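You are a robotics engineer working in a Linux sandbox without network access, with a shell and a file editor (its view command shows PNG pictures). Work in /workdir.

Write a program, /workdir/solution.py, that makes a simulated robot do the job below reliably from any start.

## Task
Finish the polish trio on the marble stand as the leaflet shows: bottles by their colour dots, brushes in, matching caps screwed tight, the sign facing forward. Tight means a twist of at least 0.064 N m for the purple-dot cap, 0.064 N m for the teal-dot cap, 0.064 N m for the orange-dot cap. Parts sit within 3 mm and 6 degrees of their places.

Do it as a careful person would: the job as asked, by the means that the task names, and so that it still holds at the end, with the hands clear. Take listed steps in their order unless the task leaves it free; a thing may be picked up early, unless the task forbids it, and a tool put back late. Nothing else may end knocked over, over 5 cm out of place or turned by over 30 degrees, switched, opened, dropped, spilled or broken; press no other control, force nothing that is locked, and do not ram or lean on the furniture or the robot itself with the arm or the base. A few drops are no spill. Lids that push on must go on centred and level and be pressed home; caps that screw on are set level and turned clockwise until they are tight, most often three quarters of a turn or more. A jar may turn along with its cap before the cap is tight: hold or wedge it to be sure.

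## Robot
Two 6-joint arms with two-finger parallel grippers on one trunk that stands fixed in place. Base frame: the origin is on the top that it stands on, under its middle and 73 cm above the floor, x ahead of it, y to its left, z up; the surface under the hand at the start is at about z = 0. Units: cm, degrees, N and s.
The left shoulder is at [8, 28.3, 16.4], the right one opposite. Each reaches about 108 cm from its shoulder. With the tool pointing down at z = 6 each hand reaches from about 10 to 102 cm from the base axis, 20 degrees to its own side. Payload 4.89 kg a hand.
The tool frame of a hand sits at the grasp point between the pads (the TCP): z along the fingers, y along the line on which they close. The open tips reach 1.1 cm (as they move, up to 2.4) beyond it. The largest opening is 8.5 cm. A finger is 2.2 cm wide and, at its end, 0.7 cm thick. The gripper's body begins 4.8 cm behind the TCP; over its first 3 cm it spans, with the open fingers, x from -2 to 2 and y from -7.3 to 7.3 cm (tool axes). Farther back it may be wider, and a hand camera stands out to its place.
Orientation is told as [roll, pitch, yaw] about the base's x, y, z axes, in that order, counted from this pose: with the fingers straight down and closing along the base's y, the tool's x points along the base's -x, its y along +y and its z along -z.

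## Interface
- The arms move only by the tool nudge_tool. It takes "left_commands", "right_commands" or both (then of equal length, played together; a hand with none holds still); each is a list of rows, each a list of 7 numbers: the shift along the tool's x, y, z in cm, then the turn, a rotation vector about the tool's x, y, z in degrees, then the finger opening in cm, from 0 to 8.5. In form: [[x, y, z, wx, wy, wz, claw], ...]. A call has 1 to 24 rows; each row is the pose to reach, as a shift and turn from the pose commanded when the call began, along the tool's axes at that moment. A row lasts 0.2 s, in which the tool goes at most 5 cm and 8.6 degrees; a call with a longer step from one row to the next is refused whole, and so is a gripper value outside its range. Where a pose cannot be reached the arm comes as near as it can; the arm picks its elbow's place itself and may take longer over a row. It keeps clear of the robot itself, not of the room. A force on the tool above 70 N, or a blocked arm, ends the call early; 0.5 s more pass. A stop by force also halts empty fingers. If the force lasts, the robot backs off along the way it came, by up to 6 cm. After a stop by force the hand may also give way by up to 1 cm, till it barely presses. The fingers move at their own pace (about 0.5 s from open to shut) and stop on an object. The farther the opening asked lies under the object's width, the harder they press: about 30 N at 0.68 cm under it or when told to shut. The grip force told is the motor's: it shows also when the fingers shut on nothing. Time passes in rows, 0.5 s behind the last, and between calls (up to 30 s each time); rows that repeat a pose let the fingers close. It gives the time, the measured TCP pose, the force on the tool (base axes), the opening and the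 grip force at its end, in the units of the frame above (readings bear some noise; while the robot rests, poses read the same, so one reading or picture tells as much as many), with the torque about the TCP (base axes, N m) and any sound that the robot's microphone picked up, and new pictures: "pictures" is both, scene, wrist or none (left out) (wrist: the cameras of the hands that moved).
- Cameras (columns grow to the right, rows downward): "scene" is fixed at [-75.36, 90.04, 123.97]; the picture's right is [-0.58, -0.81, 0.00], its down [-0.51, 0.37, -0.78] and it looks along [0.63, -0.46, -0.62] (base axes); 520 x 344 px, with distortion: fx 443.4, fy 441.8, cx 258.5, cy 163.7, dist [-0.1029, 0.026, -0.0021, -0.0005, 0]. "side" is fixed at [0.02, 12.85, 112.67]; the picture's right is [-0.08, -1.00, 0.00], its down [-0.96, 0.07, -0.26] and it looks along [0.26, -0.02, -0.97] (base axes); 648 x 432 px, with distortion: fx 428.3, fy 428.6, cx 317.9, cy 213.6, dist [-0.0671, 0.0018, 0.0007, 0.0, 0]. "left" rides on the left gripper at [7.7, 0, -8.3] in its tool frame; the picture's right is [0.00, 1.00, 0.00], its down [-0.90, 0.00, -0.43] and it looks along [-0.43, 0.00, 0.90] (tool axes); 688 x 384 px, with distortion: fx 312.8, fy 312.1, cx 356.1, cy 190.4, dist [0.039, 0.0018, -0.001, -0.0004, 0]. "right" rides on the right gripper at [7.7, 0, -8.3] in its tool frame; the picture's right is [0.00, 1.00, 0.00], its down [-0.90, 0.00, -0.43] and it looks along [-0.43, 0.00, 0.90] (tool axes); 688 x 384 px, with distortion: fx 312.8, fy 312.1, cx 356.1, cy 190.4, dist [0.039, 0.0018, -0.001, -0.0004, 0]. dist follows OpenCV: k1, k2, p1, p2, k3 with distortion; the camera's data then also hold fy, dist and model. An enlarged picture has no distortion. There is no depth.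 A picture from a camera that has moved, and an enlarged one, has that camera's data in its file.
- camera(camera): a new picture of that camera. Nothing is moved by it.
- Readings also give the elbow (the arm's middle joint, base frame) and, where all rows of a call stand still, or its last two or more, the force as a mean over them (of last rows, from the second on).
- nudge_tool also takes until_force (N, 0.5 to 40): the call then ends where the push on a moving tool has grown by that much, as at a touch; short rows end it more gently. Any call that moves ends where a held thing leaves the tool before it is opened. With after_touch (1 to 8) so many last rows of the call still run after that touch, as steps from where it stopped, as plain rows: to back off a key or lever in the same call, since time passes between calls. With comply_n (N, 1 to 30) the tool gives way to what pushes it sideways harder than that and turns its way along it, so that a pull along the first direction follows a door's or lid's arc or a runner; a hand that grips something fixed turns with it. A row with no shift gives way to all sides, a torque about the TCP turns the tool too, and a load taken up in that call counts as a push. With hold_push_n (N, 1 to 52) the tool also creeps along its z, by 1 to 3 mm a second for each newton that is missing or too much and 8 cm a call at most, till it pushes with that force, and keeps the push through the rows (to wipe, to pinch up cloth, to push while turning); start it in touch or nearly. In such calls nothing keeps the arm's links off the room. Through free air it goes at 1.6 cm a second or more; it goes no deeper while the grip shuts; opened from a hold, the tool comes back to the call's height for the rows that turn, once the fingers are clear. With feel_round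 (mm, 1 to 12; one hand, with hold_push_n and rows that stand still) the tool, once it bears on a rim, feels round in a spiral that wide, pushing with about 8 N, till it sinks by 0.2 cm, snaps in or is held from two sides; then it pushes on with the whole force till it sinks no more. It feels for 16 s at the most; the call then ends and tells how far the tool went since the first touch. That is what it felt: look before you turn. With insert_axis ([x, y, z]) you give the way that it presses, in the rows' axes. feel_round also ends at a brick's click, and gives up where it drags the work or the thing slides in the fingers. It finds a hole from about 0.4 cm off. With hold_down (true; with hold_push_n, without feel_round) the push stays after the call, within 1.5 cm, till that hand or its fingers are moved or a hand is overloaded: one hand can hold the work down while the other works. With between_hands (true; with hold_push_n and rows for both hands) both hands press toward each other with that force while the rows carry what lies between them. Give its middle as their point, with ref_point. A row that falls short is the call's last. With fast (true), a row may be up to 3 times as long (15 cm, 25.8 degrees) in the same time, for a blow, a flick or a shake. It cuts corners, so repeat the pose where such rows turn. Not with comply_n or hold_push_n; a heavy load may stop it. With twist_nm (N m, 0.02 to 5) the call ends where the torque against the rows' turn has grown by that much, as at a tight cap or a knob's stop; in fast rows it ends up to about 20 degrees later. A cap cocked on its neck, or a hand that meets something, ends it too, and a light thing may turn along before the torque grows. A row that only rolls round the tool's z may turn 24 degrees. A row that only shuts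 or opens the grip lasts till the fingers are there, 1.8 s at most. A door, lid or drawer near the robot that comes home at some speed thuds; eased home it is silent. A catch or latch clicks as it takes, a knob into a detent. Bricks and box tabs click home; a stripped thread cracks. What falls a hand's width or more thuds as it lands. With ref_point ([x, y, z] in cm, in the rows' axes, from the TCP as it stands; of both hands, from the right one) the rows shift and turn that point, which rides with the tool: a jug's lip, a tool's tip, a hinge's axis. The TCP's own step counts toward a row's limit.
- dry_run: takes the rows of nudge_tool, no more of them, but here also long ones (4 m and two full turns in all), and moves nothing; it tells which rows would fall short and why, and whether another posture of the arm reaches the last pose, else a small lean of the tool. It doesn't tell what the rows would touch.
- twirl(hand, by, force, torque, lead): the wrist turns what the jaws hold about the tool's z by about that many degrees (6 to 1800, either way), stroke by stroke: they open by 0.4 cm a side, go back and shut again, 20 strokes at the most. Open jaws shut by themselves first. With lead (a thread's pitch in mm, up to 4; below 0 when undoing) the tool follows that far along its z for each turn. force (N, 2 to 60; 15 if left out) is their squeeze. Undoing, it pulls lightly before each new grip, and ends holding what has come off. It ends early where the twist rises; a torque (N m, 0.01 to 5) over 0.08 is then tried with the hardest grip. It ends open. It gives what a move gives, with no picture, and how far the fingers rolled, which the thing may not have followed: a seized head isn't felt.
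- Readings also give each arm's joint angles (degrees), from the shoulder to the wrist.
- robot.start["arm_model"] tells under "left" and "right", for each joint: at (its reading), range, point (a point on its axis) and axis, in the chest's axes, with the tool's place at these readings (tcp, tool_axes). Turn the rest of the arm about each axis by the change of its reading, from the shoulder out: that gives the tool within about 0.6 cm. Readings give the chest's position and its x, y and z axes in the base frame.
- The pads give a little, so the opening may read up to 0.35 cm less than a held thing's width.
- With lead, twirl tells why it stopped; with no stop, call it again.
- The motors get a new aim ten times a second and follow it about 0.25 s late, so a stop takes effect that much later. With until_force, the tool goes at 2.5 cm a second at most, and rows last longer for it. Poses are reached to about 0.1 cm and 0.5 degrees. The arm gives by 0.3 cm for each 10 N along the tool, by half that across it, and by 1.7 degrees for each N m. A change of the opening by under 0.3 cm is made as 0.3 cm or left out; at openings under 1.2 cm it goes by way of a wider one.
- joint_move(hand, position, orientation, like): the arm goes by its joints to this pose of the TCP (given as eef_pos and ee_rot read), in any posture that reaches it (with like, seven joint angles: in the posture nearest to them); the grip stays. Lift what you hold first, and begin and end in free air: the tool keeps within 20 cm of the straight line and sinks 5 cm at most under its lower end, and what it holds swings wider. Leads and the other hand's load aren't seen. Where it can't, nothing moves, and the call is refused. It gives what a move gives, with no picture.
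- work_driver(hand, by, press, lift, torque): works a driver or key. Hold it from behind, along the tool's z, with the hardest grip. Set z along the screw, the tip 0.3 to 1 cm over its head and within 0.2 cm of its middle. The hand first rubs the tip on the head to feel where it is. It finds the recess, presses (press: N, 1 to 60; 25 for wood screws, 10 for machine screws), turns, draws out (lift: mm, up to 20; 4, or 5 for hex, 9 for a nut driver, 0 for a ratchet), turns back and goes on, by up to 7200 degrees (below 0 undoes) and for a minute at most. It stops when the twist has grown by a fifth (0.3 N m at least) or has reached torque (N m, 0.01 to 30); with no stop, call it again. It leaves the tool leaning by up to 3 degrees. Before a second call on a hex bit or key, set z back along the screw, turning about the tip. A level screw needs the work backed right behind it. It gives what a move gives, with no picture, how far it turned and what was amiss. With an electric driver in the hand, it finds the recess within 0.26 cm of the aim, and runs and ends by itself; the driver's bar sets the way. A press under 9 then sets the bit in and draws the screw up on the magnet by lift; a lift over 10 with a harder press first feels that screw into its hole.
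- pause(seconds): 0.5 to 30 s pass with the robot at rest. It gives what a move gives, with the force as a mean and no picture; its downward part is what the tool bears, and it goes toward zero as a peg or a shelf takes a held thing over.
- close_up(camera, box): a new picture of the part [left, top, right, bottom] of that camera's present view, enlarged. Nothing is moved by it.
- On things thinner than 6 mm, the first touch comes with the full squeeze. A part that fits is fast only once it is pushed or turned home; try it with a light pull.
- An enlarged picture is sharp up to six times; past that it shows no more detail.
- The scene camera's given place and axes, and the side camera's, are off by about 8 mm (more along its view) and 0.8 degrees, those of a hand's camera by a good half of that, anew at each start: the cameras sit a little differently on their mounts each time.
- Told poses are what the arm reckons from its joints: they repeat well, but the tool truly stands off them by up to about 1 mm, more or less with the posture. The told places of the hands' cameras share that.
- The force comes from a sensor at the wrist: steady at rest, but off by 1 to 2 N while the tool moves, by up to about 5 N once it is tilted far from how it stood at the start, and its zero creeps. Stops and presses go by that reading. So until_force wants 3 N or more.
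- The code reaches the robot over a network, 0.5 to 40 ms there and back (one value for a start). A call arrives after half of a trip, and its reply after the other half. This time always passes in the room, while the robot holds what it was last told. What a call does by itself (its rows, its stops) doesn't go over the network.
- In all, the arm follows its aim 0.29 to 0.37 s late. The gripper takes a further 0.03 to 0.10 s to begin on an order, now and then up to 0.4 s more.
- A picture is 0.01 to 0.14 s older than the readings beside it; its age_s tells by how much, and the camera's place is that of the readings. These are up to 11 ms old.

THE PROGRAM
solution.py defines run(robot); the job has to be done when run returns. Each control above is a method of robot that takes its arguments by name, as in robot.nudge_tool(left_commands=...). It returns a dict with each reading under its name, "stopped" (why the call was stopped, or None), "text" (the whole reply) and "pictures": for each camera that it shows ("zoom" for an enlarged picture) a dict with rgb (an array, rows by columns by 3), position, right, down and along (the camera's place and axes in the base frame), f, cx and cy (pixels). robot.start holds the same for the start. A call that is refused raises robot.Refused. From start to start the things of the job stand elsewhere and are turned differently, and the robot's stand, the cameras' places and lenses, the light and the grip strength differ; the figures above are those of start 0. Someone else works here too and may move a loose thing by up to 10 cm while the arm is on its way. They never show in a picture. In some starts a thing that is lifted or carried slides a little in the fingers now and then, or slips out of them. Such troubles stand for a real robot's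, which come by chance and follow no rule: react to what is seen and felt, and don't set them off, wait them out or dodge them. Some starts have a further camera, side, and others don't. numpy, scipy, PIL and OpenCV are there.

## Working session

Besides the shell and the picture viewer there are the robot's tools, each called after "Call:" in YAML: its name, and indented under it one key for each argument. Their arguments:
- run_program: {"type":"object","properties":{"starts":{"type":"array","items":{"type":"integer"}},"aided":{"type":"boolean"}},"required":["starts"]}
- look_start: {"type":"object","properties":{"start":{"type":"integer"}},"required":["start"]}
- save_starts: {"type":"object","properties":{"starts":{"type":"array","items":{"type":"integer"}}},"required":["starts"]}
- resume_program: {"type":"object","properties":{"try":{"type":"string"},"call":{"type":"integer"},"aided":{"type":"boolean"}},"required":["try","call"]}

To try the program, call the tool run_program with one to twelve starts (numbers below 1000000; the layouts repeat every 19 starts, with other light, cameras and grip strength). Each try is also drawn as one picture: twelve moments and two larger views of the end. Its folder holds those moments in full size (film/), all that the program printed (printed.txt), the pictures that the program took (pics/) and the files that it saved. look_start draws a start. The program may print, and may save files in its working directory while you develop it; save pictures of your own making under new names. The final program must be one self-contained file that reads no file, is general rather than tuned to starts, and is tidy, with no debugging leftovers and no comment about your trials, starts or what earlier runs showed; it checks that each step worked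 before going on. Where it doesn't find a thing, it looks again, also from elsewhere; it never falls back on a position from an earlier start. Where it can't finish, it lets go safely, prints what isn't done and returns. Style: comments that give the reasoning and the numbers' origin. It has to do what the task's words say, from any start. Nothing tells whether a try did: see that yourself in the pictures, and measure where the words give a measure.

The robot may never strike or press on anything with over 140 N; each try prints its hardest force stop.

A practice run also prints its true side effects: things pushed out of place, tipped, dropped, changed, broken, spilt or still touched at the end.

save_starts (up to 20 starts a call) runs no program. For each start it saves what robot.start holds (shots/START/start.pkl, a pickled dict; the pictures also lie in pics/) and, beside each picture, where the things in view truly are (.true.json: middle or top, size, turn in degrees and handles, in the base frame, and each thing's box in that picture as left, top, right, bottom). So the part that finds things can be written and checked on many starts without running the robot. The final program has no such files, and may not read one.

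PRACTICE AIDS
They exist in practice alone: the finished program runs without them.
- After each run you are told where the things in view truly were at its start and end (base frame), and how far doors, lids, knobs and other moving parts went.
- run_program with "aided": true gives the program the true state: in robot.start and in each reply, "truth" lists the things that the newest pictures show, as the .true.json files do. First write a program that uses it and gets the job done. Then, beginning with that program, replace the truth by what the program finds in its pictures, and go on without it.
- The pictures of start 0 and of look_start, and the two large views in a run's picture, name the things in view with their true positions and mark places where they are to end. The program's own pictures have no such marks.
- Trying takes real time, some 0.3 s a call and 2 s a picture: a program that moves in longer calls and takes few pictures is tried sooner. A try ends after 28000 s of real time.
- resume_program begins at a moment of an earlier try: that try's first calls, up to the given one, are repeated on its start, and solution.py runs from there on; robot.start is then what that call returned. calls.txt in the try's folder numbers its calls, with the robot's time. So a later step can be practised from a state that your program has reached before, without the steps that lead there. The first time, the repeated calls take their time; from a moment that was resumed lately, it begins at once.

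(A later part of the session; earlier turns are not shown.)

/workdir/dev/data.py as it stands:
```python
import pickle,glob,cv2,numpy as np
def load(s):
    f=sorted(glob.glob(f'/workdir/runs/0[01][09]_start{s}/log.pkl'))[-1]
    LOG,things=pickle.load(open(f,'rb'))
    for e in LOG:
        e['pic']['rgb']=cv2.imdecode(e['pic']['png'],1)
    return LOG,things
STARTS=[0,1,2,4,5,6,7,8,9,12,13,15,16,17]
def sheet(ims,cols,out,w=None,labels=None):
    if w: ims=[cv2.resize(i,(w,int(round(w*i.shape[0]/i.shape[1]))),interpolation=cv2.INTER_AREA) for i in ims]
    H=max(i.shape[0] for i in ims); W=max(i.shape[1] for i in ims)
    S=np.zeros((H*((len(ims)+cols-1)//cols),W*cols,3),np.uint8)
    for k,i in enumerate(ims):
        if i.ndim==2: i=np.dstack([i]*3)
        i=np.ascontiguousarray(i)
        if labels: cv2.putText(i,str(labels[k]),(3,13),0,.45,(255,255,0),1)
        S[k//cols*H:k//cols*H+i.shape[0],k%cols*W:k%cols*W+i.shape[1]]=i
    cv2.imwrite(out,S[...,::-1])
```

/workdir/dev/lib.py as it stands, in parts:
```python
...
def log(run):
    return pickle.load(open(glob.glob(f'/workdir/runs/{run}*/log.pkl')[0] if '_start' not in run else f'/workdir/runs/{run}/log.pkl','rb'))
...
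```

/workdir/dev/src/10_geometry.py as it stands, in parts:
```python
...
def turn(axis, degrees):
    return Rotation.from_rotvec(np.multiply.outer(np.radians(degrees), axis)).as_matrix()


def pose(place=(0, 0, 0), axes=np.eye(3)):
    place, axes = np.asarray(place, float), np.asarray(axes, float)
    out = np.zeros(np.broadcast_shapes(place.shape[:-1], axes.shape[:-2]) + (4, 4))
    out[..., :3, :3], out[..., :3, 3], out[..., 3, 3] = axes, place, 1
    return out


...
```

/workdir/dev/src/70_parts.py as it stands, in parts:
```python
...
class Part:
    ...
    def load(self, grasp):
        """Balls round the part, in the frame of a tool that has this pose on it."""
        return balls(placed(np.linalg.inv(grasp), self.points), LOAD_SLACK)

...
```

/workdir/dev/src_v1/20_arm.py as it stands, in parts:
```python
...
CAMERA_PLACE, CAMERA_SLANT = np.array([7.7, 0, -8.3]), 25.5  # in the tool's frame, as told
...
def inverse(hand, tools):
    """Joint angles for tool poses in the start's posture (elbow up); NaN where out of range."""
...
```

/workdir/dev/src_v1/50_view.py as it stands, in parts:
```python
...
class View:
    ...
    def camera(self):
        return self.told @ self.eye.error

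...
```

```bash
cd /workdir
cat > dev/t2.py <<'E'
exec(open('dev/lib.py').read())
for d in sorted(glob.glob('runs/017_start*')):
    o=[]
    for e in pickle.load(open(d+'/log.pkl','rb')):
        if e.get('tag')=='fit' and e['true'] and e['true']['centre'][2]>3.9 and e['kind']!='sign' and abs(e['true']['centre'][2]-4.4)>.05:
            c=e['true']['centre']; o.append(f"{e['kind'][:2]}{c[0]:.1f}")
    print(d[-2:],' '.join(o)[:200])
E
python3 dev/t2.py; grep -h "nudge_tool:" runs/017_start*/printed.txt | wc -l;  for f in runs/017_start*/printed.txt; do awk '/MOVE/{m=$4" "$5" "$6" "$7} /nudge_tool:/{print FILENAME, m, $0}' $f; done | sed 's/the .* went since the first touch//; s/runs.017_//; s/.printed.txt//' | cut -c1-120
```

```text
22 bo30.0 bo30.0 bo30.1 bo30.1 br30.1 br30.0 br30.0 ca30.0 ca30.0 ca30.0 bo30.0 bo30.1 bo30.0 bo30.0 bo30.0 bo30.0
23 bo29.8 bo29.9 bo30.0 br29.9 br30.0 br29.7 ca29.8 ca29.9 ca29.9 bo29.9 bo29.9 bo29.9 bo30.0 bo29.8 bo29.8
25 bo25.0 bo25.0 bo25.0 bo24.9 br25.0 br25.0 br25.0 ca25.0 ca25.0 ca25.0 bo25.0 bo25.0 bo25.0 bo24.9 bo25.0 bo24.9 ca25.0 ca25.0 ca25.0 ca24.9 ca24.9 ca24.9 ca24.9 ca24.9 bo25.0 bo24.9 bo24.9
26 bo30.1 bo30.0 bo30.0 br30.0 br30.1 br30.1 ca30.0 ca30.0 ca30.0 bo30.0 bo30.1 bo30.0 bo30.1 bo30.0 bo30.0
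27 bo24.9 bo24.9 bo25.0 br25.0 br24.9 br24.9 ca25.0 ca24.9 ca24.9 bo24.9 bo24.9 bo25.0 bo25.0 bo24.9 bo24.9
28 bo25.1 bo25.0 bo25.1 br25.1 br25.1 br25.1 bo25.1 bo25.0 bo25.1 br25.1 br25.1 br25.1 bo25.1 bo25.0 bo25.1 br25.1 br25.1 br25.1 bo25.1 bo25.0 bo25.1 br25.1 br25.1 br25.1 ca25.0 ca25.0 ca25.0 bo25.0 bo25
31 bo30.1 bo30.0 bo30.1 br30.0 br30.1 br30.1 ca30.0 ca30.0 ca30.0 bo30.0 bo29.9 bo30.0 bo30.0 bo30.0 bo30.0
32 bo30.0 bo30.0 bo30.0 br30.0 br29.9 br30.0 ca30.0 ca30.0 bo30.0 bo30.0 bo30.0 br30.0 ca30.0 ca30.0 ca30.0 ca30.0 ca30.0 bo30.0 bo29.9 bo30.0 bo30.0 ca29.9 ca30.0 ca30.0 ca30.0 ca30.0 bo29.9 bo30.0 bo29
34 bo30.0 bo30.0 bo29.9 br30.0 br29.9 br30.1 ca30.0 ca30.0 ca30.0 bo30.0 bo30.0 bo30.0 bo30.0 bo30.0 bo30.0 bo30.0
35 bo30.0 bo30.1 bo30.0 br30.1 br30.0 br30.0 ca30.0 ca30.0 ca30.0 bo30.0 bo30.0 bo30.0 bo30.1 bo30.0 bo30.0
36 bo25.0 bo25.0 bo25.0 br25.0 br25.0 br24.9 ca25.0 ca25.0 ca25.0 ca25.0 bo25.0 bo25.0 bo25.0 br25.0 ca25.0 ca25.0 bo25.0 bo25.0 bo25.0 br25.0 ca25.0 ca25.0 ca25.0 ca25.0 bo25.0 bo25.0 bo25.0 br25.0 ca25
37 bo30.0 bo29.9 bo30.0 br29.9 br30.0 br30.0 ca29.9 ca30.0 ca29.9 bo29.9 bo29.9 bo30.0 bo29.9 bo29.9 bo29.9
23
start22 sign -> seat left    [682] nudge_tool: : [-0.07, -0.21, 0.01]
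start23 purple bottle -> seat    [102] nudge_tool: : [-0.31, 0.0, 0.01]
start23 teal bottle -> seat    [130] nudge_tool: : [-0.09, 0.15, -1.32]
start23 purple cap -> seat    [322] nudge_tool: : [0.07, -0.07, -0.15]
start23 sign -> seat left    [562] nudge_tool: : [-0.11, 0.08, -1.41]
start23 sign -> seat left    [590] nudge_tool: : [-0.18, 0.04, -1.41]
start23 sign -> seat left    [618] nudge_tool: : [-0.26, -0.01, -1.41]
start25 orange bottle -> seat    [278] nudge_tool: : [-0.09, -0.13, 0.02] | stops so far: 1
start25 teal bottle -> seat    [306] nudge_tool: : [-0.08, -0.11, 0.01] | stops so far: 1
start26 sign -> seat left    [622] nudge_tool: : [0.08, -0.25, 0.06]
start27 purple bottle -> seat    [132] nudge_tool: : [-0.19, -0.12, 0.0]
start27 teal bottle -> seat    [243] nudge_tool: : [0.02, -0.07, 0.01]
start28 sign -> seat left    [1250] nudge_tool: : [0.01, 0.03, -1.32]
start31 sign -> seat right    [499] nudge_tool: : [-0.08, 0.0, -0.76]
start32 teal bottle -> seat    [808] nudge_tool: : [-0.07, -0.42, -0.78]
start32 teal bottle -> seat    [999] nudge_tool: : [-0.04, -0.11, 0.02]
start34 purple bottle -> seat    [115] nudge_tool: : [-0.07, 0.05, -0.04]
start34 teal bottle -> seat    [144] nudge_tool: : [-0.03, -0.24, -0.01]
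start34 orange bottle -> seat    [170] nudge_tool: : [-0.11, -0.12, 0.0]
start34 orange cap -> seat    [479] nudge_tool: : [0.16, -0.03, -0.67]
start36 purple cap -> seat    [408] nudge_tool: : [-0.07, 0.13, -0.15]
start37 purple bottle -> seat    [103] nudge_tool: : [0.01, 0.12, -0.01]
start37 teal bottle -> seat    [132] nudge_tool: : [-0.18, 0.05, 0.01]
```

```bash
cd /workdir; head -8 runs/017_start25/printed.txt | cut -c1-200; sed -n 28,38p runs/017_start25/calls.txt; ls runs/017_start25/pics | head -30 | tr '\n' ' '; grep -l "blocked" runs/*/printed.txt
```

```text
[21 36s] survey 8
   [34] nudge_tool stopped: stopped in row 10 (right hand): the arm was blocked; the commanded pose is now the measured one
[38 64s]    calibrate n=5 misfit=0.044 stand=[25.97  5.05  0.01] yaw=-0.11 e=[-0.14 -0.16  0.2 ]
[49 89s]    calibrate n=5 misfit=0.028 stand=[26.01  5.01  0.05] yaw=-0.02 e=[0.26 0.4  0.82]
[49 89s] stand ['orange', 'teal', 'purple'] {'right': (array([25.97,  5.05,  0.01]), np.float64(-0.11)), 'left': (array([26.01,  5.01,  0.05]), np.float64(-0.02))}
[49 89s] searched sign ['sign']
[55 98s]    fit purple bottle n=3 q=0.96 mid=[31.44 18.77  3.32] tilt=0 yaw=42.6 1.0s TRUE open polish bottle d=[ 0.06  0.03 -0.02] yaw -137.0 tilt 0
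[61 107s]    fit teal bottle n=3 q=0.89 mid=[28.06 27.81  3.28] tilt=0 yaw=57.2 0.9s TRUE open polish bottle d=[ 0.04 -0.01  0.02] yaw -33.0 tilt 0
28 47.0 s nudge_tool
29 47.0 s close_up
30 50.0 s nudge_tool
31 50.0 s close_up
32 54.4 s nudge_tool
33 54.4 s close_up
34 57.5 s nudge_tool
35 58.9 s nudge_tool
36 58.9 s close_up
37 64.3 s nudge_tool
38 64.3 s close_up
000_left.json 000_left.png 000_right.json 000_right.png 000_scene.json 000_scene.png 000_side.json 000_side.png 008_left.json 008_left.png 010_left.json 010_left.png 013_left.json 013_left.png 015_left.json 015_left.png 019_right.json 019_right.png 022_right.json 022_right.png 024_right.json 024_right.png 027_right.json 027_right.png 029_zoom.json 029_zoom.png 032_zoom.json 032_zoom.png 034_zoom.json 034_zoom.png runs/010_start15/printed.txt
runs/010_start6/printed.txt
runs/017_start25/printed.txt
```

```bash
cd /workdir; cat > solution.py <<'E'
def run(robot):
    print(robot.start['text'][:1500])
    for c in ('scene','side','right'):
        try: robot.camera(camera=c)
        except robot.Refused as e: print(e)
E
cat > dev/t2.py <<'E'
exec(open('dev/lib.py').read())
L=log('017_start25'); S=[e for e in L if e['tag']=='cal'][0]['S']
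cam=pose(CAMERA_PLACE, turn(Y, -CAMERA_SLANT) @ turn(Z, 90))
for s in S:
    t=s[0]@np.linalg.inv(cam); print(t[:3,3],inverse('right',t)[0])
E
python3 dev/t2.py
```

```text
[23.13  8.65 17.46] [ 59.27  18.38  91.38  91.61  95.31 -14.79]
[10.3  10.89 22.78] [ 81.62  12.98  94.15  96.94 114.25 113.85]
[25.4  -8.84 22.68] [ 21.22 -26.24 131.92 108.71  64.32 -83.09]
[19.26  1.46 17.68] [ 57.53  -7.1  126.9  132.37  92.98  12.45]
[24.64 14.45 20.01] [ 61.2   29.78  70.87  75.48  96.03 167.18]
```

Call:
resume_program:
  try: "017_start25"
  call: 34

```text
start 25: the program ran to its end; ended at 58 s after 3 calls; force stops 0; side effects: none; picture: runs/022_start25/film.png
truly, at the start (base frame, cm): open polish bottle middle [31.5, 18.8, 3.3], turned -137.0 degrees; polish brush middle [33.9, -15.7, 4.4], turned -108.0 degrees; open polish bottle middle [28.1, 27.8, 3.3], turned -33.0 degrees; polish brush middle [32.6, -19.7, 4.4], turned -108.0 degrees; open polish bottle middle [12.2, 19.5, 2.7], turned -31.0 degrees; polish brush middle [31.4, -23.7, 4.4], turned -108.0 degrees; header sign middle [37.8, 24.7, 6.4], turned -95.0 degrees; purple-dot cap middle [37.3, 4.2, 1.0], turned 5.0 degrees; teal-dot cap middle [21.4, -16.1, 2.5], turned -108.0 degrees; orange-dot cap middle [16.2, -17.0, 1.3], turned 138.0 degrees; leaflet middle [53.4, 66.5, 13.3], turned -90.0 degrees; leaflet middle [55.1, 4.9, 13.3], turned -89.0 degrees; spacer collar middle [36.0, 66.5, 0.5], turned -90.0 degrees; marble bottle stand middle [26.0, 5.0, 1.4], turned -90.0 degrees; knurled knob middle [33.5, 57.5, 0.7], turned -90.0 degrees; swatch stick middle [34.9, 44.8, 1.8], turned -89.0 degrees
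truly, at the end (base frame, cm): open polish bottle middle [31.5, 18.8, 3.3], turned -137.0 degrees; polish brush middle [33.9, -15.7, 4.4], turned -108.0 degrees; open polish bottle middle [28.1, 27.8, 3.3], turned -33.0 degrees; open polish bottle middle [12.2, 19.5, 2.7], turned -31.0 degrees; header sign middle [37.8, 24.7, 6.4], turned -95.0 degrees; purple-dot cap middle [37.3, 4.2, 1.0], turned 5.0 degrees; teal-dot cap middle [21.4, -16.1, 2.5], turned -108.0 degrees; orange-dot cap middle [16.2, -17.0, 1.3], turned 138.0 degrees; marble bottle stand middle [26.0, 5.0, 1.4], turned -90.0 degrees; brush rack middle [27.9, -18.2, 2.9], turned -108.0 degrees; leaflet middle [55.1, 4.9, 13.3], turned -89.0 degrees; bottle board middle [30.8, 25.4, 1.3], turned -95.0 degrees
time_s: 57.5
left_eef_pos: [40.6, 12.72, 82.94]
left_ee_rot: [-16.6, -58.8, 28.9]
left_force: [-1.2, 1.0, 1.7]
left_wrist_torque: [-0.02, 0.16, -0.2]
left_width: 8.53
left_grasp_force: 0.1
left_joint angles: [44.9, -0.6, 0.0, 43.0, 87.8, 135.0, 44.7]
left_elbow: [5.19, 41.8, 58.9]
right_eef_pos: [24.71, -3.4, 18.12]
right_ee_rot: [-7.4, -15.2, 58.2]
right_force: [-0.1, 0.0, 0.3]
right_wrist_torque: [0.01, -0.01, 0.01]
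right_width: 8.53
right_grasp_force: 0.0
right_joint angles: [48.8, -12.2, 0.0, 132.0, 135.9, 94.9, -9.1]
right_elbow: [-0.4, -48.3, 57.9]
right joints allow a turn about the tool's z of: [180.0, -160.0]
the right forearm leant on something, up to 25 N
chest position: [0.0, 0.01, 16.39]
chest axes: [[1.0, 0.0, 0.0], [0.0, 1.0, 0.0], [0.0, 0.0, 1.0]]
stops so far: 1
stopped in row 10 (right hand): the arm was blocked; the commanded pose is now the measured one
```

```bash
cd /workdir; wc -l dev/src/*; cat dev/build.sh; cat dev/debug.py; cat dev/show.sh; cat dev/sum.py; cat dev/sub.py
```

```text
   12 dev/src/00_head.py
   14 dev/src/05_dims.py
  106 dev/src/10_geometry.py
  107 dev/src/20_arm.py
   88 dev/src/30_room.py
  180 dev/src/40_rig.py
  117 dev/src/50_view.py
   62 dev/src/55_stand.py
   82 dev/src/60_survey.py
  109 dev/src/65_fit.py
  159 dev/src/70_parts.py
  175 dev/src/75_plan.py
  227 dev/src/80_scout.py
  156 dev/src/85_handler.py
  191 dev/src/90_job.py
 1785 total
#!/bin/bash
# build.sh [debug|study]
cd /workdir/dev
cat src/*.py > ../solution.py
[ "$1" = study ] && echo "STUDY = 1" >> ../solution.py
[ -n "$1" ] && cat debug.py >> ../solution.py
python3 -c "exec(open('/workdir/solution.py').read())" && wc -l ../solution.py


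# ======================= DEV ONLY =======================
import pickle as _pk, time as _tm, traceback as _tb
np.set_printoptions(precision=2, suppress=True, linewidth=200)
class _Proxy:
    def __init__(self, robot):
        self._r = robot; self.start = robot.start; self.Refused = robot.Refused
        self.truth = {}; self.n = 0; self.t = 0; self.last_truth = []; self.LOG = []
    def __getattr__(self, name):
        f = getattr(self._r, name)
        def call(**kw):
            r = f(**kw); self.n += 1
            self.t = r.get('time_s', self.t)
            if r.get('truth') is not None and r.get('pictures'): self.last_truth = r['truth']
            if r.get('stopped') and 'changed by as much' not in r['stopped'] and name != 'twirl': print(f'   [{self.n}] {name} stopped: {r["stopped"]}')
            if name == 'twirl' and not hasattr(_Proxy, 'k'): _Proxy.k = 1; print('KEYS', list(r))
            if name == 'twirl' or 'feel_round' in kw:
                print(f'   [{self.n}] {name}:', ' | '.join(l for l in r['text'].split('\n') if not any(k in l for k in ('joint', 'elbow', 'chest', 'eef', 'ee_rot', 'force:', 'torque:', 'truth', 'head pan', 'commanded pose', 'time_s', 'right_width', 'left_width')))[:600])
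            for l in r['text'].split('\n'):
                if 'sound' in l.lower() or 'microphone' in l.lower(): print(f'   [{self.n}] SOUND', l[:200])
            return r
        return call
_P = None
_NAMES = {'bottle': 'polish bottle', 'cap': 'dot cap', 'brush': 'brush', 'sign': 'header sign'}
def _true(kind, near):
    c = [t for t in _P.last_truth if _NAMES[kind.name] in t['name'] and 'rack' not in t['name']]
    if not c: return None
    return min(c, key=lambda t: np.linalg.norm(np.array(t['centre']) - near))
def _ts(t, mid):
    return '' if t is None else f"TRUE {t['name']} d={np.array(t['centre']) - mid} yaw {t['yaw']} tilt {t.get('tilt')}"
def _wrap(cls, name, after=None, before=None):
    f = getattr(cls, name)
    def g(self, *a, **k):
        if before: before(self, *a, **k)
        t0 = _tm.process_time()
        r = f(self, *a, **k)
        if after: after(self, r, _tm.process_time() - t0, *a, **k)
        return r
    setattr(cls, name, g)
def _say(*a): print(f'[{_P.n} {_P.t:.0f}s]', *a)
def _pack(v):
    return dict(png=cv2.imencode('.png', v.rgb)[1], open=cv2.imencode('.png', v.open)[1], told=v.told, focal=v.focal, centre=v.centre, boxes=v.boxes, error=v.eye.error, white=v.eye.white)
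_lastfit = {}
def _fit_before(self, views, floor): _lastfit['guess'] = self.at
def _fit_after(self, r, dt, views, floor):
    t = _true(self.kind, self.middle)
    _say(f'   fit {self} n={len(views)} q={r:.2f} mid={self.middle} tilt={tilt(self.at):.0f} yaw={heading(self.at[:3,0]):.1f} {dt:.1f}s', _ts(t, self.middle))
    _P.LOG.append(dict(tag='fit', n=_P.n, kind=self.kind.name, colour=self.colour, guess=_lastfit['guess'], floor=floor, at=self.at, q=r, true=t, views=[_pack(v) for v in views]))
_wrap(Part, 'fit', _fit_after, _fit_before)
def _stays_after(self, r, dt, view):
    seen = refine([view], self.pieces, self.at, FINE, np.vstack([view.camera[:3, :2], np.zeros((3, 2))]))
    _say(f'   stays {r} off={gap(seen, self.at)[0]:.2f} q={match([view], self.pieces, seen):.2f}', _ts(_true(self.kind, self.middle), self.middle))
    _P.LOG.append(dict(tag='stays', n=_P.n, kind=self.kind.name, colour=self.colour, at=self.at, r=r, views=[_pack(view)]))
_wrap(Part, 'stays', _stays_after)
_wrap(Scout, 'find_stand', lambda s, r, dt, v: _say('stand', s.dots, {h: (s.stands[h][:3, 3], round(heading(s.stands[h][:3, 0]), 2)) for h in s.stands}))
_cal = calibrate
def calibrate(eye, sightings):
    r = _cal(eye, sightings)
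    _say(f'   calibrate n={len(sightings)} misfit={r[1]:.3f} stand={r[0][:3,3]} yaw={heading(r[0][:3,0]):.2f} e={eye.error[:3,3]}')
    _P.LOG.append(dict(tag='cal', n=_P.n, S=[(v.told, v.focal, v.centre, p) for v, p in sightings]))
    return r
_wrap(Scout, 'survey', lambda s, r, dt, **k: (_say('survey', len(r)), _P.LOG.append(dict(tag='survey', n=_P.n, views=[_pack(v) for v in r]))))
_wrap(Scout, 'search', lambda s, r, dt, kind, *a: _say('searched', kind.name, [str(p) for p in s.known(kind)]))
_wrap(Scout, 'map_clutter', lambda s, r, dt, v: _P.LOG.append(dict(tag='room', n=_P.n, clutter=s.room.clutter.astype('f2'), boxes={str(k) + ('' if isinstance(k, str) else str(id(k))): b for k, b in s.room.boxes.items()})))
_wrap(Job, 'choose', lambda s, r, dt, *a: _say(f'choose {dt:.1f}s', r and (str(r[0]), r[1], r[2].goal.name, r[2].hand)))
def _move_before(s, part, plan):
    _say(f'MOVE {part} -> {plan.goal.name} {plan.hand} score={plan.score:.2f} lean {lean(part.at @ plan.grasp):.0f}/{lean(plan.target @ plan.grasp):.0f} open {plan.opening:.1f} grasp {plan.grasp[:3,3]} target {plan.target[:3,3]}' + (f' side {plan.sidestep}' if plan.sidestep.any() else ''))
    _lastfit['held'] = (part, plan)
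_wrap(Handler, 'move', None, _move_before)
def _inhand(rig, what):
    if 'held' not in _lastfit or not (len(rig.load[_lastfit['held'][1].hand]) or what == 'grip'): return
    part, plan = _lastfit['held']; h = plan.hand
    tool = rig.tool(h); at = tool @ np.linalg.inv(plan.grasp); mid = placed(at, Z[None] * part.kind.half)[0]
    r = _P.camera(camera=h); t = _true(part.kind, mid)
    d = None if t is None else (np.array(t['centre']) - mid) @ tool[:3, :3]
    _say(f'   inhand {what} w={rig.width(h)} f={rig.state[h + "_grasp_force"]} dtool={d} tilt exp {tilt(at):.0f}', _ts(t, mid))
    P = dict(r['pictures'][h]); P['png'] = cv2.imencode('.png', P.pop('rgb'))[1]
    _P.LOG.append(dict(tag='inhand', n=_P.n, what=what, kind=part.kind.name, colour=part.colour, hand=h, tool=tool, grasp=plan.grasp, true=t, pic=P, width=rig.width(h), error=_J.scout.eyes[h].error, white=_J.scout.eyes[h].white))
if 'STUDY' in globals():
    _wrap(Handler, 'clasp', lambda s, r, dt, *a: _inhand(s.rig, 'grip'))
    _wrap(Handler, 'pick', lambda s, r, dt, *a: _inhand(s.rig, 'lifted'))
    _wrap(Rig, 'travel', lambda s, r, dt, h, g: len(s.load[h]) and _inhand(s, 'hover'))
    _wrap(Handler, 'lower', lambda s, r, dt, *a: (_inhand(s.rig, 'down'), _lastfit.pop('held', 0)))
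_wrap(Handler, 'lower', lambda s, r, dt, part, plan: _say(f'   lowered short={r:.2f} force={s.rig.state[plan.hand + "_force"]}'))
_J = None
def _keep(s, r, dt, robot):
    global _J
    _J = s
_wrap(Job, '__init__', _keep)
_run = run
def run(robot):
    global _P
    _P = _Proxy(robot)
    try: _run(_P)
    except Exception: print(_tb.format_exc())
    finally:
        _say('END cpu', round(_tm.process_time()))
        _pk.dump(_P.LOG, open('log.pkl', 'wb'))
#!/bin/bash
# show.sh run [grep -v pattern]
grep -v "${2:-inhand \(grip\|lifted\|hover\)\|stays True\|choose}" /workdir/runs/$1/printed.txt | sed 's/TRUE [a-z -]* d=/T/' | cut -c1-${3:-190}
"""sum.py RUNPREFIX: one-line summary per try + anomalies"""
import glob,re,sys,numpy as np
for d in sorted(glob.glob(f'/workdir/runs/{sys.argv[1]}*'),key=lambda d:int(d.split('start')[1])):
    L=open(d+'/printed.txt').read().split('\n'); s=int(d.split('start')[1])
    moves=[l for l in L if ' MOVE ' in l]; end=[l for l in L if 'END' in l]
    print(f"== {d.split('/')[-1]} (L{s%19}) moves={len(moves)} feel={sum('first touch' in l for l in L)} surveys={sum('] survey' in l for l in L)} rolled={[int(float(x)) for l in L for x in re.findall(r'rolled: (\S+)',l)]}",end[-1] if end else '',[l for l in L if l.startswith(('The polish','Not done'))])
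    prev=None; mv=''; tb=False
    for l in L:
        if 'Traceback' in l: tb=True
        if ' MOVE ' in l: mv=l.split(' score')[0]; said=0
        m=re.search(r'inhand (\w+) w=(\S+) f=(\S+) dtool=\[(.*?)\]',l)
        if m:
            v=np.array(m[4].split(),float)
            if m[1]=='grip': prev=v
            elif prev is not None and np.abs(v-prev).max()>.3: print('   slide',mv,m[1],'w',m[2],(v-prev).round(2)); prev=v
        m=re.search(r'fit (.*?) n=(\d) q=(\S+) .* tilt=(\d+) .*TRUE.* d=\[(.*?)\] yaw \S+ tilt (\d+)',l)
        if m and float(m[3])>.6:
            v=np.array(m[5].split(),float)
            if np.abs(v).max()>.3 or abs(int(m[4])-int(m[6]))>6: print('   badfit',l.strip()[:170])
        if tb and l.strip() or l.startswith(('Trying','Looking')) or 'SOUND' in l or ('stopped:' in l and 'sank' not in l and 'torque asked' not in l): print('  ',l.strip()[:200])
def sub(f,a,b):
    p='/workdir/dev/src/'+f; s=open(p).read(); assert s.count(a)==1,(f,a,s.count(a)); open(p,'w').write(s.replace(a,b))
def cut(f,a,z,b):
    """replace from a up to (not including) z"""
    p='/workdir/dev/src/'+f; s=open(p).read(); assert s.count(a)==1,(f,a,s.count(a)); i=s.index(a); j=len(s) if z is None else s.index(z,i+1); open(p,'w').write(s[:i]+b+s[j:])
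```

```bash
cd /workdir; cat dev/src/00_head* dev/src/05_* dev/src/10_* dev/src/20_* dev/src/30_*
```

```text
"""Finish the polish trio."""
import copy
import itertools
from collections import namedtuple
from functools import partial

import cv2
import numpy as np
from scipy import ndimage
from scipy.optimize import least_squares
from scipy.spatial.transform import Rotation

# ---------------------------------------------------------------------------------------------
# The things of the job, measured in the robot's pictures (cm). A part's frame has its origin in
# the middle of its underside and z up its axis. The stand's frame lies on the table under its
# middle, x toward its back.
# ---------------------------------------------------------------------------------------------
COLOURS = ("purple", "teal", "orange")
STAND_HALF = np.array([4.4, 9.5, 1.4])
DOT_X, DOT_PITCH, DOT_RADIUS = -3.58, 5.6, 0.55
POCKET_X, SLOT_X, FLOOR_Z = -1.0, 2.9, 1.4
BOARD_HALF = np.array([10.0, 7.5, 0.3])  # both the brush rack and the sign's holder stand on one
RACK_X, RACK_HALF, RACK_PITCH, RACK_BRUSH_Z = 5.0, np.array([1.6, 6.8, 2.9]), 4.2, 1.4
HOLDER_X, HOLDER_HALF = 7.0, np.array([1.6, 6.9, 1.3])


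# ---------------------------------------------------------------------------------------------
# Geometry. A pose is a 4 x 4 matrix; stacks of poses are handled at once.
# ---------------------------------------------------------------------------------------------
X, Y, Z = np.eye(3)
TOOL_DOWN = np.diag([-1.0, 1.0, -1.0])  # the tool's axes at roll = pitch = yaw = 0


def unit(v):
    return v / np.linalg.norm(v, axis=-1, keepdims=True)


def turn(axis, degrees):
    return Rotation.from_rotvec(np.multiply.outer(np.radians(degrees), axis)).as_matrix()


def pose(place=(0, 0, 0), axes=np.eye(3)):
    place, axes = np.asarray(place, float), np.asarray(axes, float)
    out = np.zeros(np.broadcast_shapes(place.shape[:-1], axes.shape[:-2]) + (4, 4))
    out[..., :3, :3], out[..., :3, 3], out[..., 3, 3] = axes, place, 1
    return out


def shifted(at, by):
    """The pose moved by a vector of the base frame."""
    return pose(at[..., :3, 3] + by, at[..., :3, :3])


def backed(tool, cm):
    """The tool's pose drawn back along its fingers."""
    return tool @ pose(np.multiply.outer(cm, -Z))


def placed(at, points):
    """Points given in the frame of a pose, in the frame that the pose is given in."""
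    return points @ np.swapaxes(at[..., :3, :3], -1, -2) + at[..., None, :3, 3]


def gap(a, b):
    """Distance (cm) and angle (degrees) between two poses."""
    cosine = (np.sum(a[..., :3, :3] * b[..., :3, :3], axis=(-1, -2)) - 1) / 2
    return (np.linalg.norm(a[..., :3, 3] - b[..., :3, 3], axis=-1),
            np.degrees(np.arccos(np.clip(cosine, -1, 1))))


def between(a, b, shares):
    """Poses on the straight way from a to b."""
    swing = Rotation.from_matrix(a[:3, :3].T @ b[:3, :3]).as_rotvec()
    return pose(a[:3, 3] + np.outer(shares, b[:3, 3] - a[:3, 3]),
                a[:3, :3] @ Rotation.from_rotvec(np.outer(shares, swing)).as_matrix())


def heading(v):
    return np.degrees(np.arctan2(v[..., 1], v[..., 0]))


def tilt(at):
    """Degrees between the pose's z axis and straight up."""
    return np.degrees(np.arccos(np.clip(at[..., 2, 2], -1, 1)))


def lean(tool):
    """Degrees between the fingers and straight down."""
    return 180 - tilt(tool)


def grid(xs, ys, zs):
    return np.stack(np.meshgrid(xs, ys, zs, indexing="ij"), -1).reshape(-1, 3).astype(float)


def balls(centres, radius):
    """Rows of x, y, z, radius: the form in which the robot and its load meet obstacles."""
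    centres = np.asarray(centres, float)
    return np.concatenate([centres, np.full(centres.shape[:-1] + (1,), radius)], -1)


def rod(a, b, radius, count):
    return balls(np.linspace(a, b, count, axis=-2), radius)


def corners(at, half, radius=0.0):
    return balls(placed(at, grid(*[[-1, 1]] * 3) * half), radius)


def box_distance(points, at, half):
    """From points to a box, given by the pose of its middle and its half sizes; < 0 inside."""
    over = np.abs((points - at[:3, 3]) @ at[:3, :3]) - half
    outside = np.linalg.norm(np.maximum(over, 0), axis=-1)
    return np.where(outside > 0, outside, over.max(-1))


def box_blocks(eye, points, at, half):
    """Whether a box is in the way from the eye to the points."""
    origin, rays = (eye - at[:3, 3]) @ at[:3, :3], (points - eye) @ at[:3, :3] + 1e-9
    near, far = (-half - origin) / rays, (half - origin) / rays
    enter, leave = np.minimum(near, far).max(-1), np.maximum(near, far).min(-1)
    return np.maximum(enter, 0) < np.minimum(leave, 1)


def ball_gap(a, b):
    """The least gap between two sets of balls."""
    ca, cb = a[..., :3], b[..., :3]
    squares = ((ca ** 2).sum(-1)[..., None] + (cb ** 2).sum(-1)[..., None, :]
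               - 2 * ca @ np.swapaxes(cb, -1, -2))
    return (np.sqrt(np.maximum(squares, 0)) - a[..., 3:] - b[..., None, :, 3]).min((-1, -2))


# ---------------------------------------------------------------------------------------------
# The arms: kinematics and bulk. Lengths and ranges follow from robot.start["arm_model"].
# ---------------------------------------------------------------------------------------------
SIDE = {"left": 1, "right": -1}
OTHER = {"left": "right", "right": "left"}
UPPER_ARM, FOREARM, WRIST_LINK, TOOL_LENGTH, WRIST_INSET = 42.5, 39.2, 10.0, 24.2, 13.4
# The joint ranges less a few degrees, and short of the stretched elbow and the straight wrist,
# where a small move of the tool would need a large one of the joints.
JOINT_LOW = np.array([-160, -90, 15, -60, 18, -171])
JOINT_HIGH = np.array([160, 105, 160, 267, 162, 171])
# The idle arm stands tall, its shoulder turned back, so the other one reaches all of the table.
PARK_JOINTS = np.array([45.0, 0, 42, 87, 135, 45])
OPEN = 8.5
CAMERA_PLACE, CAMERA_SLANT = np.array([7.7, 0, -8.3]), 25.5  # in the tool's frame, as told


def arm_root(hand):
    return np.array([6.0, 42.0 * SIDE[hand], 16.4])


def pan_axes(hand, pan):
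    """Level unit vectors: along the arm, and across it toward the robot's middle."""
    out = np.concatenate([np.cos(pan), -SIDE[hand] * np.sin(pan), 0 * pan], -1)
    return out, -SIDE[hand] * np.cross(Z, out)


def forward(hand, joints):
    """For rows of joint angles: tool poses, and balls round the upper and the lower links."""
    pan, lift, bend, pitch, swing, roll = np.radians(np.atleast_2d(joints)).T[..., None]
    out, inward = pan_axes(hand, pan)
    root = arm_root(hand) + 0 * out
    elbow = root + 0.7 * inward + UPPER_ARM * (np.sin(lift) * out + np.cos(lift) * Z)
    wrist = elbow + FOREARM * (np.sin(lift + bend) * out + np.cos(lift + bend) * Z)
    corner = wrist + (WRIST_INSET - 0.7) * inward
    link = np.cos(lift + bend - pitch) * out - np.sin(lift + bend - pitch) * Z
    tool_z = np.cos(swing) * inward + SIDE[hand] * np.sin(swing) * np.cross(link, inward)
    tool_x = SIDE[hand] * np.sin(roll) * np.cross(tool_z, link) - np.cos(roll) * link
    knuckle = corner + WRIST_LINK * link
    tool = pose(knuckle + TOOL_LENGTH * tool_z,
                np.stack([tool_x, np.cross(tool_z, tool_x), tool_z], -1))
    upper = np.concatenate([  # radii of the housings and tubes as the cameras show them
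        rod(root - 16 * Z, root - 16 * Z, 7.4, 1), rod(root - 10 * Z, root + 2 * Z, 6.2, 4),
        rod(root + 4 * inward, root + 15.8 * inward, 6.2, 4),
        rod(root + 13.8 * inward, elbow + 13.1 * inward, 5.0, 11)], 1)
    lower = np.concatenate([
        rod(elbow + 2 * inward, elbow + 14 * inward, 5.8, 3), rod(elbow, wrist, 4.0, 10),
        rod(wrist - 2 * inward, corner, 4.2, 4), rod(corner, corner + 11 * link, 4.2, 4),
        rod(knuckle - 2 * tool_z, knuckle + 9 * tool_z, 4.2, 4)], 1)
    return tool, upper, lower


def inverse(hand, tools):
    """Joint angles for tool poses in the start's posture (elbow up); NaN where out of range."""
    tools = np.reshape(tools, (-1, 4, 4))
    tool_x, tool_z = tools[:, :3, 0], tools[:, :3, 2]
    knuckle = tools[:, :3, 3] - TOOL_LENGTH * tool_z - arm_root(hand)
    with np.errstate(invalid="ignore", divide="ignore"):
        pan = (-SIDE[hand] * np.arctan2(knuckle[:, 1], knuckle[:, 0])
               - np.arcsin(WRIST_INSET / np.maximum(np.hypot(*knuckle[:, :2].T), 1e-6)))
        out, inward = pan_axes(hand, pan[:, None])
        swing = np.arccos(np.sum(tool_z * inward, 1))
        slope = np.arctan2(-np.sum(tool_z * out, 1), -tool_z[:, 2])
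        link = np.cos(slope)[:, None] * out - np.sin(slope)[:, None] * Z
        wrist = knuckle - WRIST_LINK * link
        reach, rise = np.sum(wrist * out, 1), wrist[:, 2]
        bend = np.arccos((reach ** 2 + rise ** 2 - UPPER_ARM ** 2 - FOREARM ** 2)
                         / (2 * UPPER_ARM * FOREARM))
        lift = np.arctan2(reach, rise) - np.arctan2(FOREARM * np.sin(bend),
                                                    UPPER_ARM + FOREARM * np.cos(bend))
        roll = np.arctan2(SIDE[hand] * np.sum(tool_x * np.cross(tool_z, link), 1),
                          -np.sum(tool_x * link, 1))
        joints = np.degrees(np.stack([pan, lift, bend, lift + bend - slope, swing, roll], 1))
        # The knuckle has to stay 8 cm ahead of the pan axis, or the pan joint whips round.
        good = (((joints > JOINT_LOW) & (joints < JOINT_HIGH)).all(1)
                & (np.sum(knuckle * out, 1) > 8))
    joints[~good] = np.nan
    return joints


def tip_reach(opening):
    """How far the finger tips lie beyond the TCP: they swing on links of 5.75 cm."""
    return np.sqrt(5.75 ** 2 - (opening / 2 - 0.57) ** 2) - 3.3


def finger_bulk(opening):
    """Balls round each finger in the tool's frame; the pads' edges are exact points."""
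    half, tip = opening / 2, tip_reach(opening)
    knee = np.array([0, 5.0 + 0.2 * opening, -7.6 - 0.2 * (opening - 3)])
    finger = np.concatenate([
        balls(grid(np.linspace(-1.1, 1.1, 5), [half, half + 0.75], [tip]), 0),
        balls(grid([-1.1, 1.1], [half, half + 0.75], tip - np.arange(0.6, 3.8, 0.6)), 0),
        balls(grid([-0.75, 0, 0.75], [half + 1.4], tip - np.arange(0.6, 3.8, 1.0)), 0),
        balls(grid([-1, 0, 1], [half + 1.0], [tip - 4.5]), 0.9),
        balls(grid([-0.4, 0.4], [half + 2.4], [tip - 5.1]), 0.9),
        rod([0, half + 2.4, tip - 5.1], knee + [0, 0.4, 0], 1.2, 4)[1:]])
    return finger, finger * [1, -1, 1, 1]


def hand_bulk(opening):
    return np.concatenate([
        *finger_bulk(opening),
        balls(grid([0], [-2.2, 0, 2.2], [-7.0]), 2.4),  # palm
        rod([0, 0, -11.0], [0, 0, -13.5], 4.3, 2),  # body
        balls(grid([-4.3], [0], [-9.9, -11.6]), 2.3),  # the box on its back
        balls([[8.5, 0, -10.6]], 2.8), balls([[5.5, 0, -12.2]], 1.3)])  # camera and strut


# ---------------------------------------------------------------------------------------------
# The room. The robot keeps clear of itself only, so every move is checked against this model.
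# ---------------------------------------------------------------------------------------------
# The mast of the robot's head, measured in pictures: foot, leaning pole and head, and a bracket.
MAST = np.concatenate([rod([0, 0, 1], [0, 0, 4], 5.0, 2), rod([0, 0, 9], [-13, 0, 76], 2.4, 24),
                       balls([[-12, 0, 86]], 12)])
MAST_BRACKET = (pose([-2.4, 0, 9.1]), np.array([9.8, 2.8, 1.7]))
ARM_FEET = balls([[*arm_root(hand)[:2], z] for hand in SIDE for z in (0, 4)], 7.4)
FEET = np.concatenate([MAST[:1], ARM_FEET])
LINK_MARGIN = 1.2  # the links are modelled less exactly than the fingers
# The robot halts short of its own body: by dry_run, at gaps of 1 to 3.4 cm between these balls.
SELF_MARGIN, SURE_SELF_MARGIN = 1.3, 3.4
CELL = 0.25  # the maps of the table: cell size, first cell, and cell centres
MAP_CORNER = np.array([-6.0, -56.0])
MAP = grid(np.arange(-6, 54, CELL), np.arange(-56, 56, CELL), [0]).reshape(240, 448, 3)
NO_CLUTTER = np.full(MAP.shape[:2], 99.0)
CLUTTER_HEIGHT = 2.3  # the tallest loose things of the other job near the parts


def map_value(layer, points):
    cells = np.moveaxis((points[..., :2] - MAP_CORNER) / CELL, -1, 0)
    return ndimage.map_coordinates(layer, cells, order=1, mode="nearest")


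class Room:
    """Named boxes (pose of the middle, half sizes), the table, and low clutter on it."""

    def __init__(self):
        self.boxes = {"bracket": MAST_BRACKET,
                      # Until the table has been seen, all that may stand on it is one block.
                      "unseen": (pose([54, 0, 0]), np.array([30, 150, 14])),
                      "leaflets": (pose([75, 0, 0]), np.array([25, 150, 27])),
                      "wall": (pose([0, -73, 0]), np.array([150, 20, 150]))}
        self.clutter = NO_CLUTTER  # a map of the level distance to the nearest clutter

    def furnish(self, stand):
        """The stand and what lies round it: the leaflets' feet are 13 cm or more behind its
        middle and they lean back by 30 degrees; the window sill is 38 cm behind it and the
        wall 60 cm to its right."""
        x, y = stand[:2, 3]
        slope = pose([x + 13, 0, 0], turn(Y, 30))
        self.boxes.update(
            stand=(stand @ pose(Z * STAND_HALF[2]), STAND_HALF),
            leaflets=(slope @ pose([15, 0, 16]), np.array([15, 150, 16])),
            window=(pose([x + 58, 0, 0]), np.array([20, 150, 150])),
            wall=(pose([0, y - 80, 0]), np.array([150, 20, 150])))

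    def near(self, point, reach, skip=()):
        return [box for name, box in self.boxes.items()
                if name not in skip and box_distance(point, *box) < reach]

    def distance(self, points, skip=(), table=True):
        """From points to the nearest thing; past 8 cm it may be told too large."""
        level, above = map_value(self.clutter, points), points[..., 2] - CLUTTER_HEIGHT
        least = np.where(level > 0, np.hypot(level, np.maximum(above, 0)), above)
        if table:
            least = np.minimum(least, points[..., 2])
        low, high = points.reshape(-1, 3).min(0), points.reshape(-1, 3).max(0)
        for box in self.near((low + high) / 2, np.linalg.norm(high - low) / 2 + 8, skip):
            least = np.minimum(least, box_distance(points, *box))
        return least

    def space(self, points, skip):
        """From points to the nearest thing that stands on the table, the robot's feet too."""
        return np.minimum(self.distance(points, skip, table=False),
                          ball_gap(balls(points[..., None, :], 0), FEET))

    def support(self, point):
        """The height of what a small thing at this place stands on."""
        return max([0] + [at[2, 3] + half[2] for name, (at, half) in self.boxes.items()
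                          if name in ("rack board", "sign board", "stand")
                          and box_distance(np.r_[point[:2], at[2, 3]], at, half) < 0])

    def ball_gap(self, bulk, skip=(), table=True):
        return (self.distance(bulk[..., :3], skip, table) - bulk[..., 3]).min(-1)


def carried(tools, bulk):
    """Balls of the tool's frame in the base frame, for each tool pose."""
    centres = placed(tools, bulk[:, :3])
    return np.concatenate([centres, np.broadcast_to(bulk[:, 3:], centres[..., :1].shape)], -1)


def arm_bulk(hand, joints, opening):
    tool, upper, lower = forward(hand, joints)
    return np.concatenate([upper, lower, carried(tool, hand_bulk(opening))], 1)[0]
```

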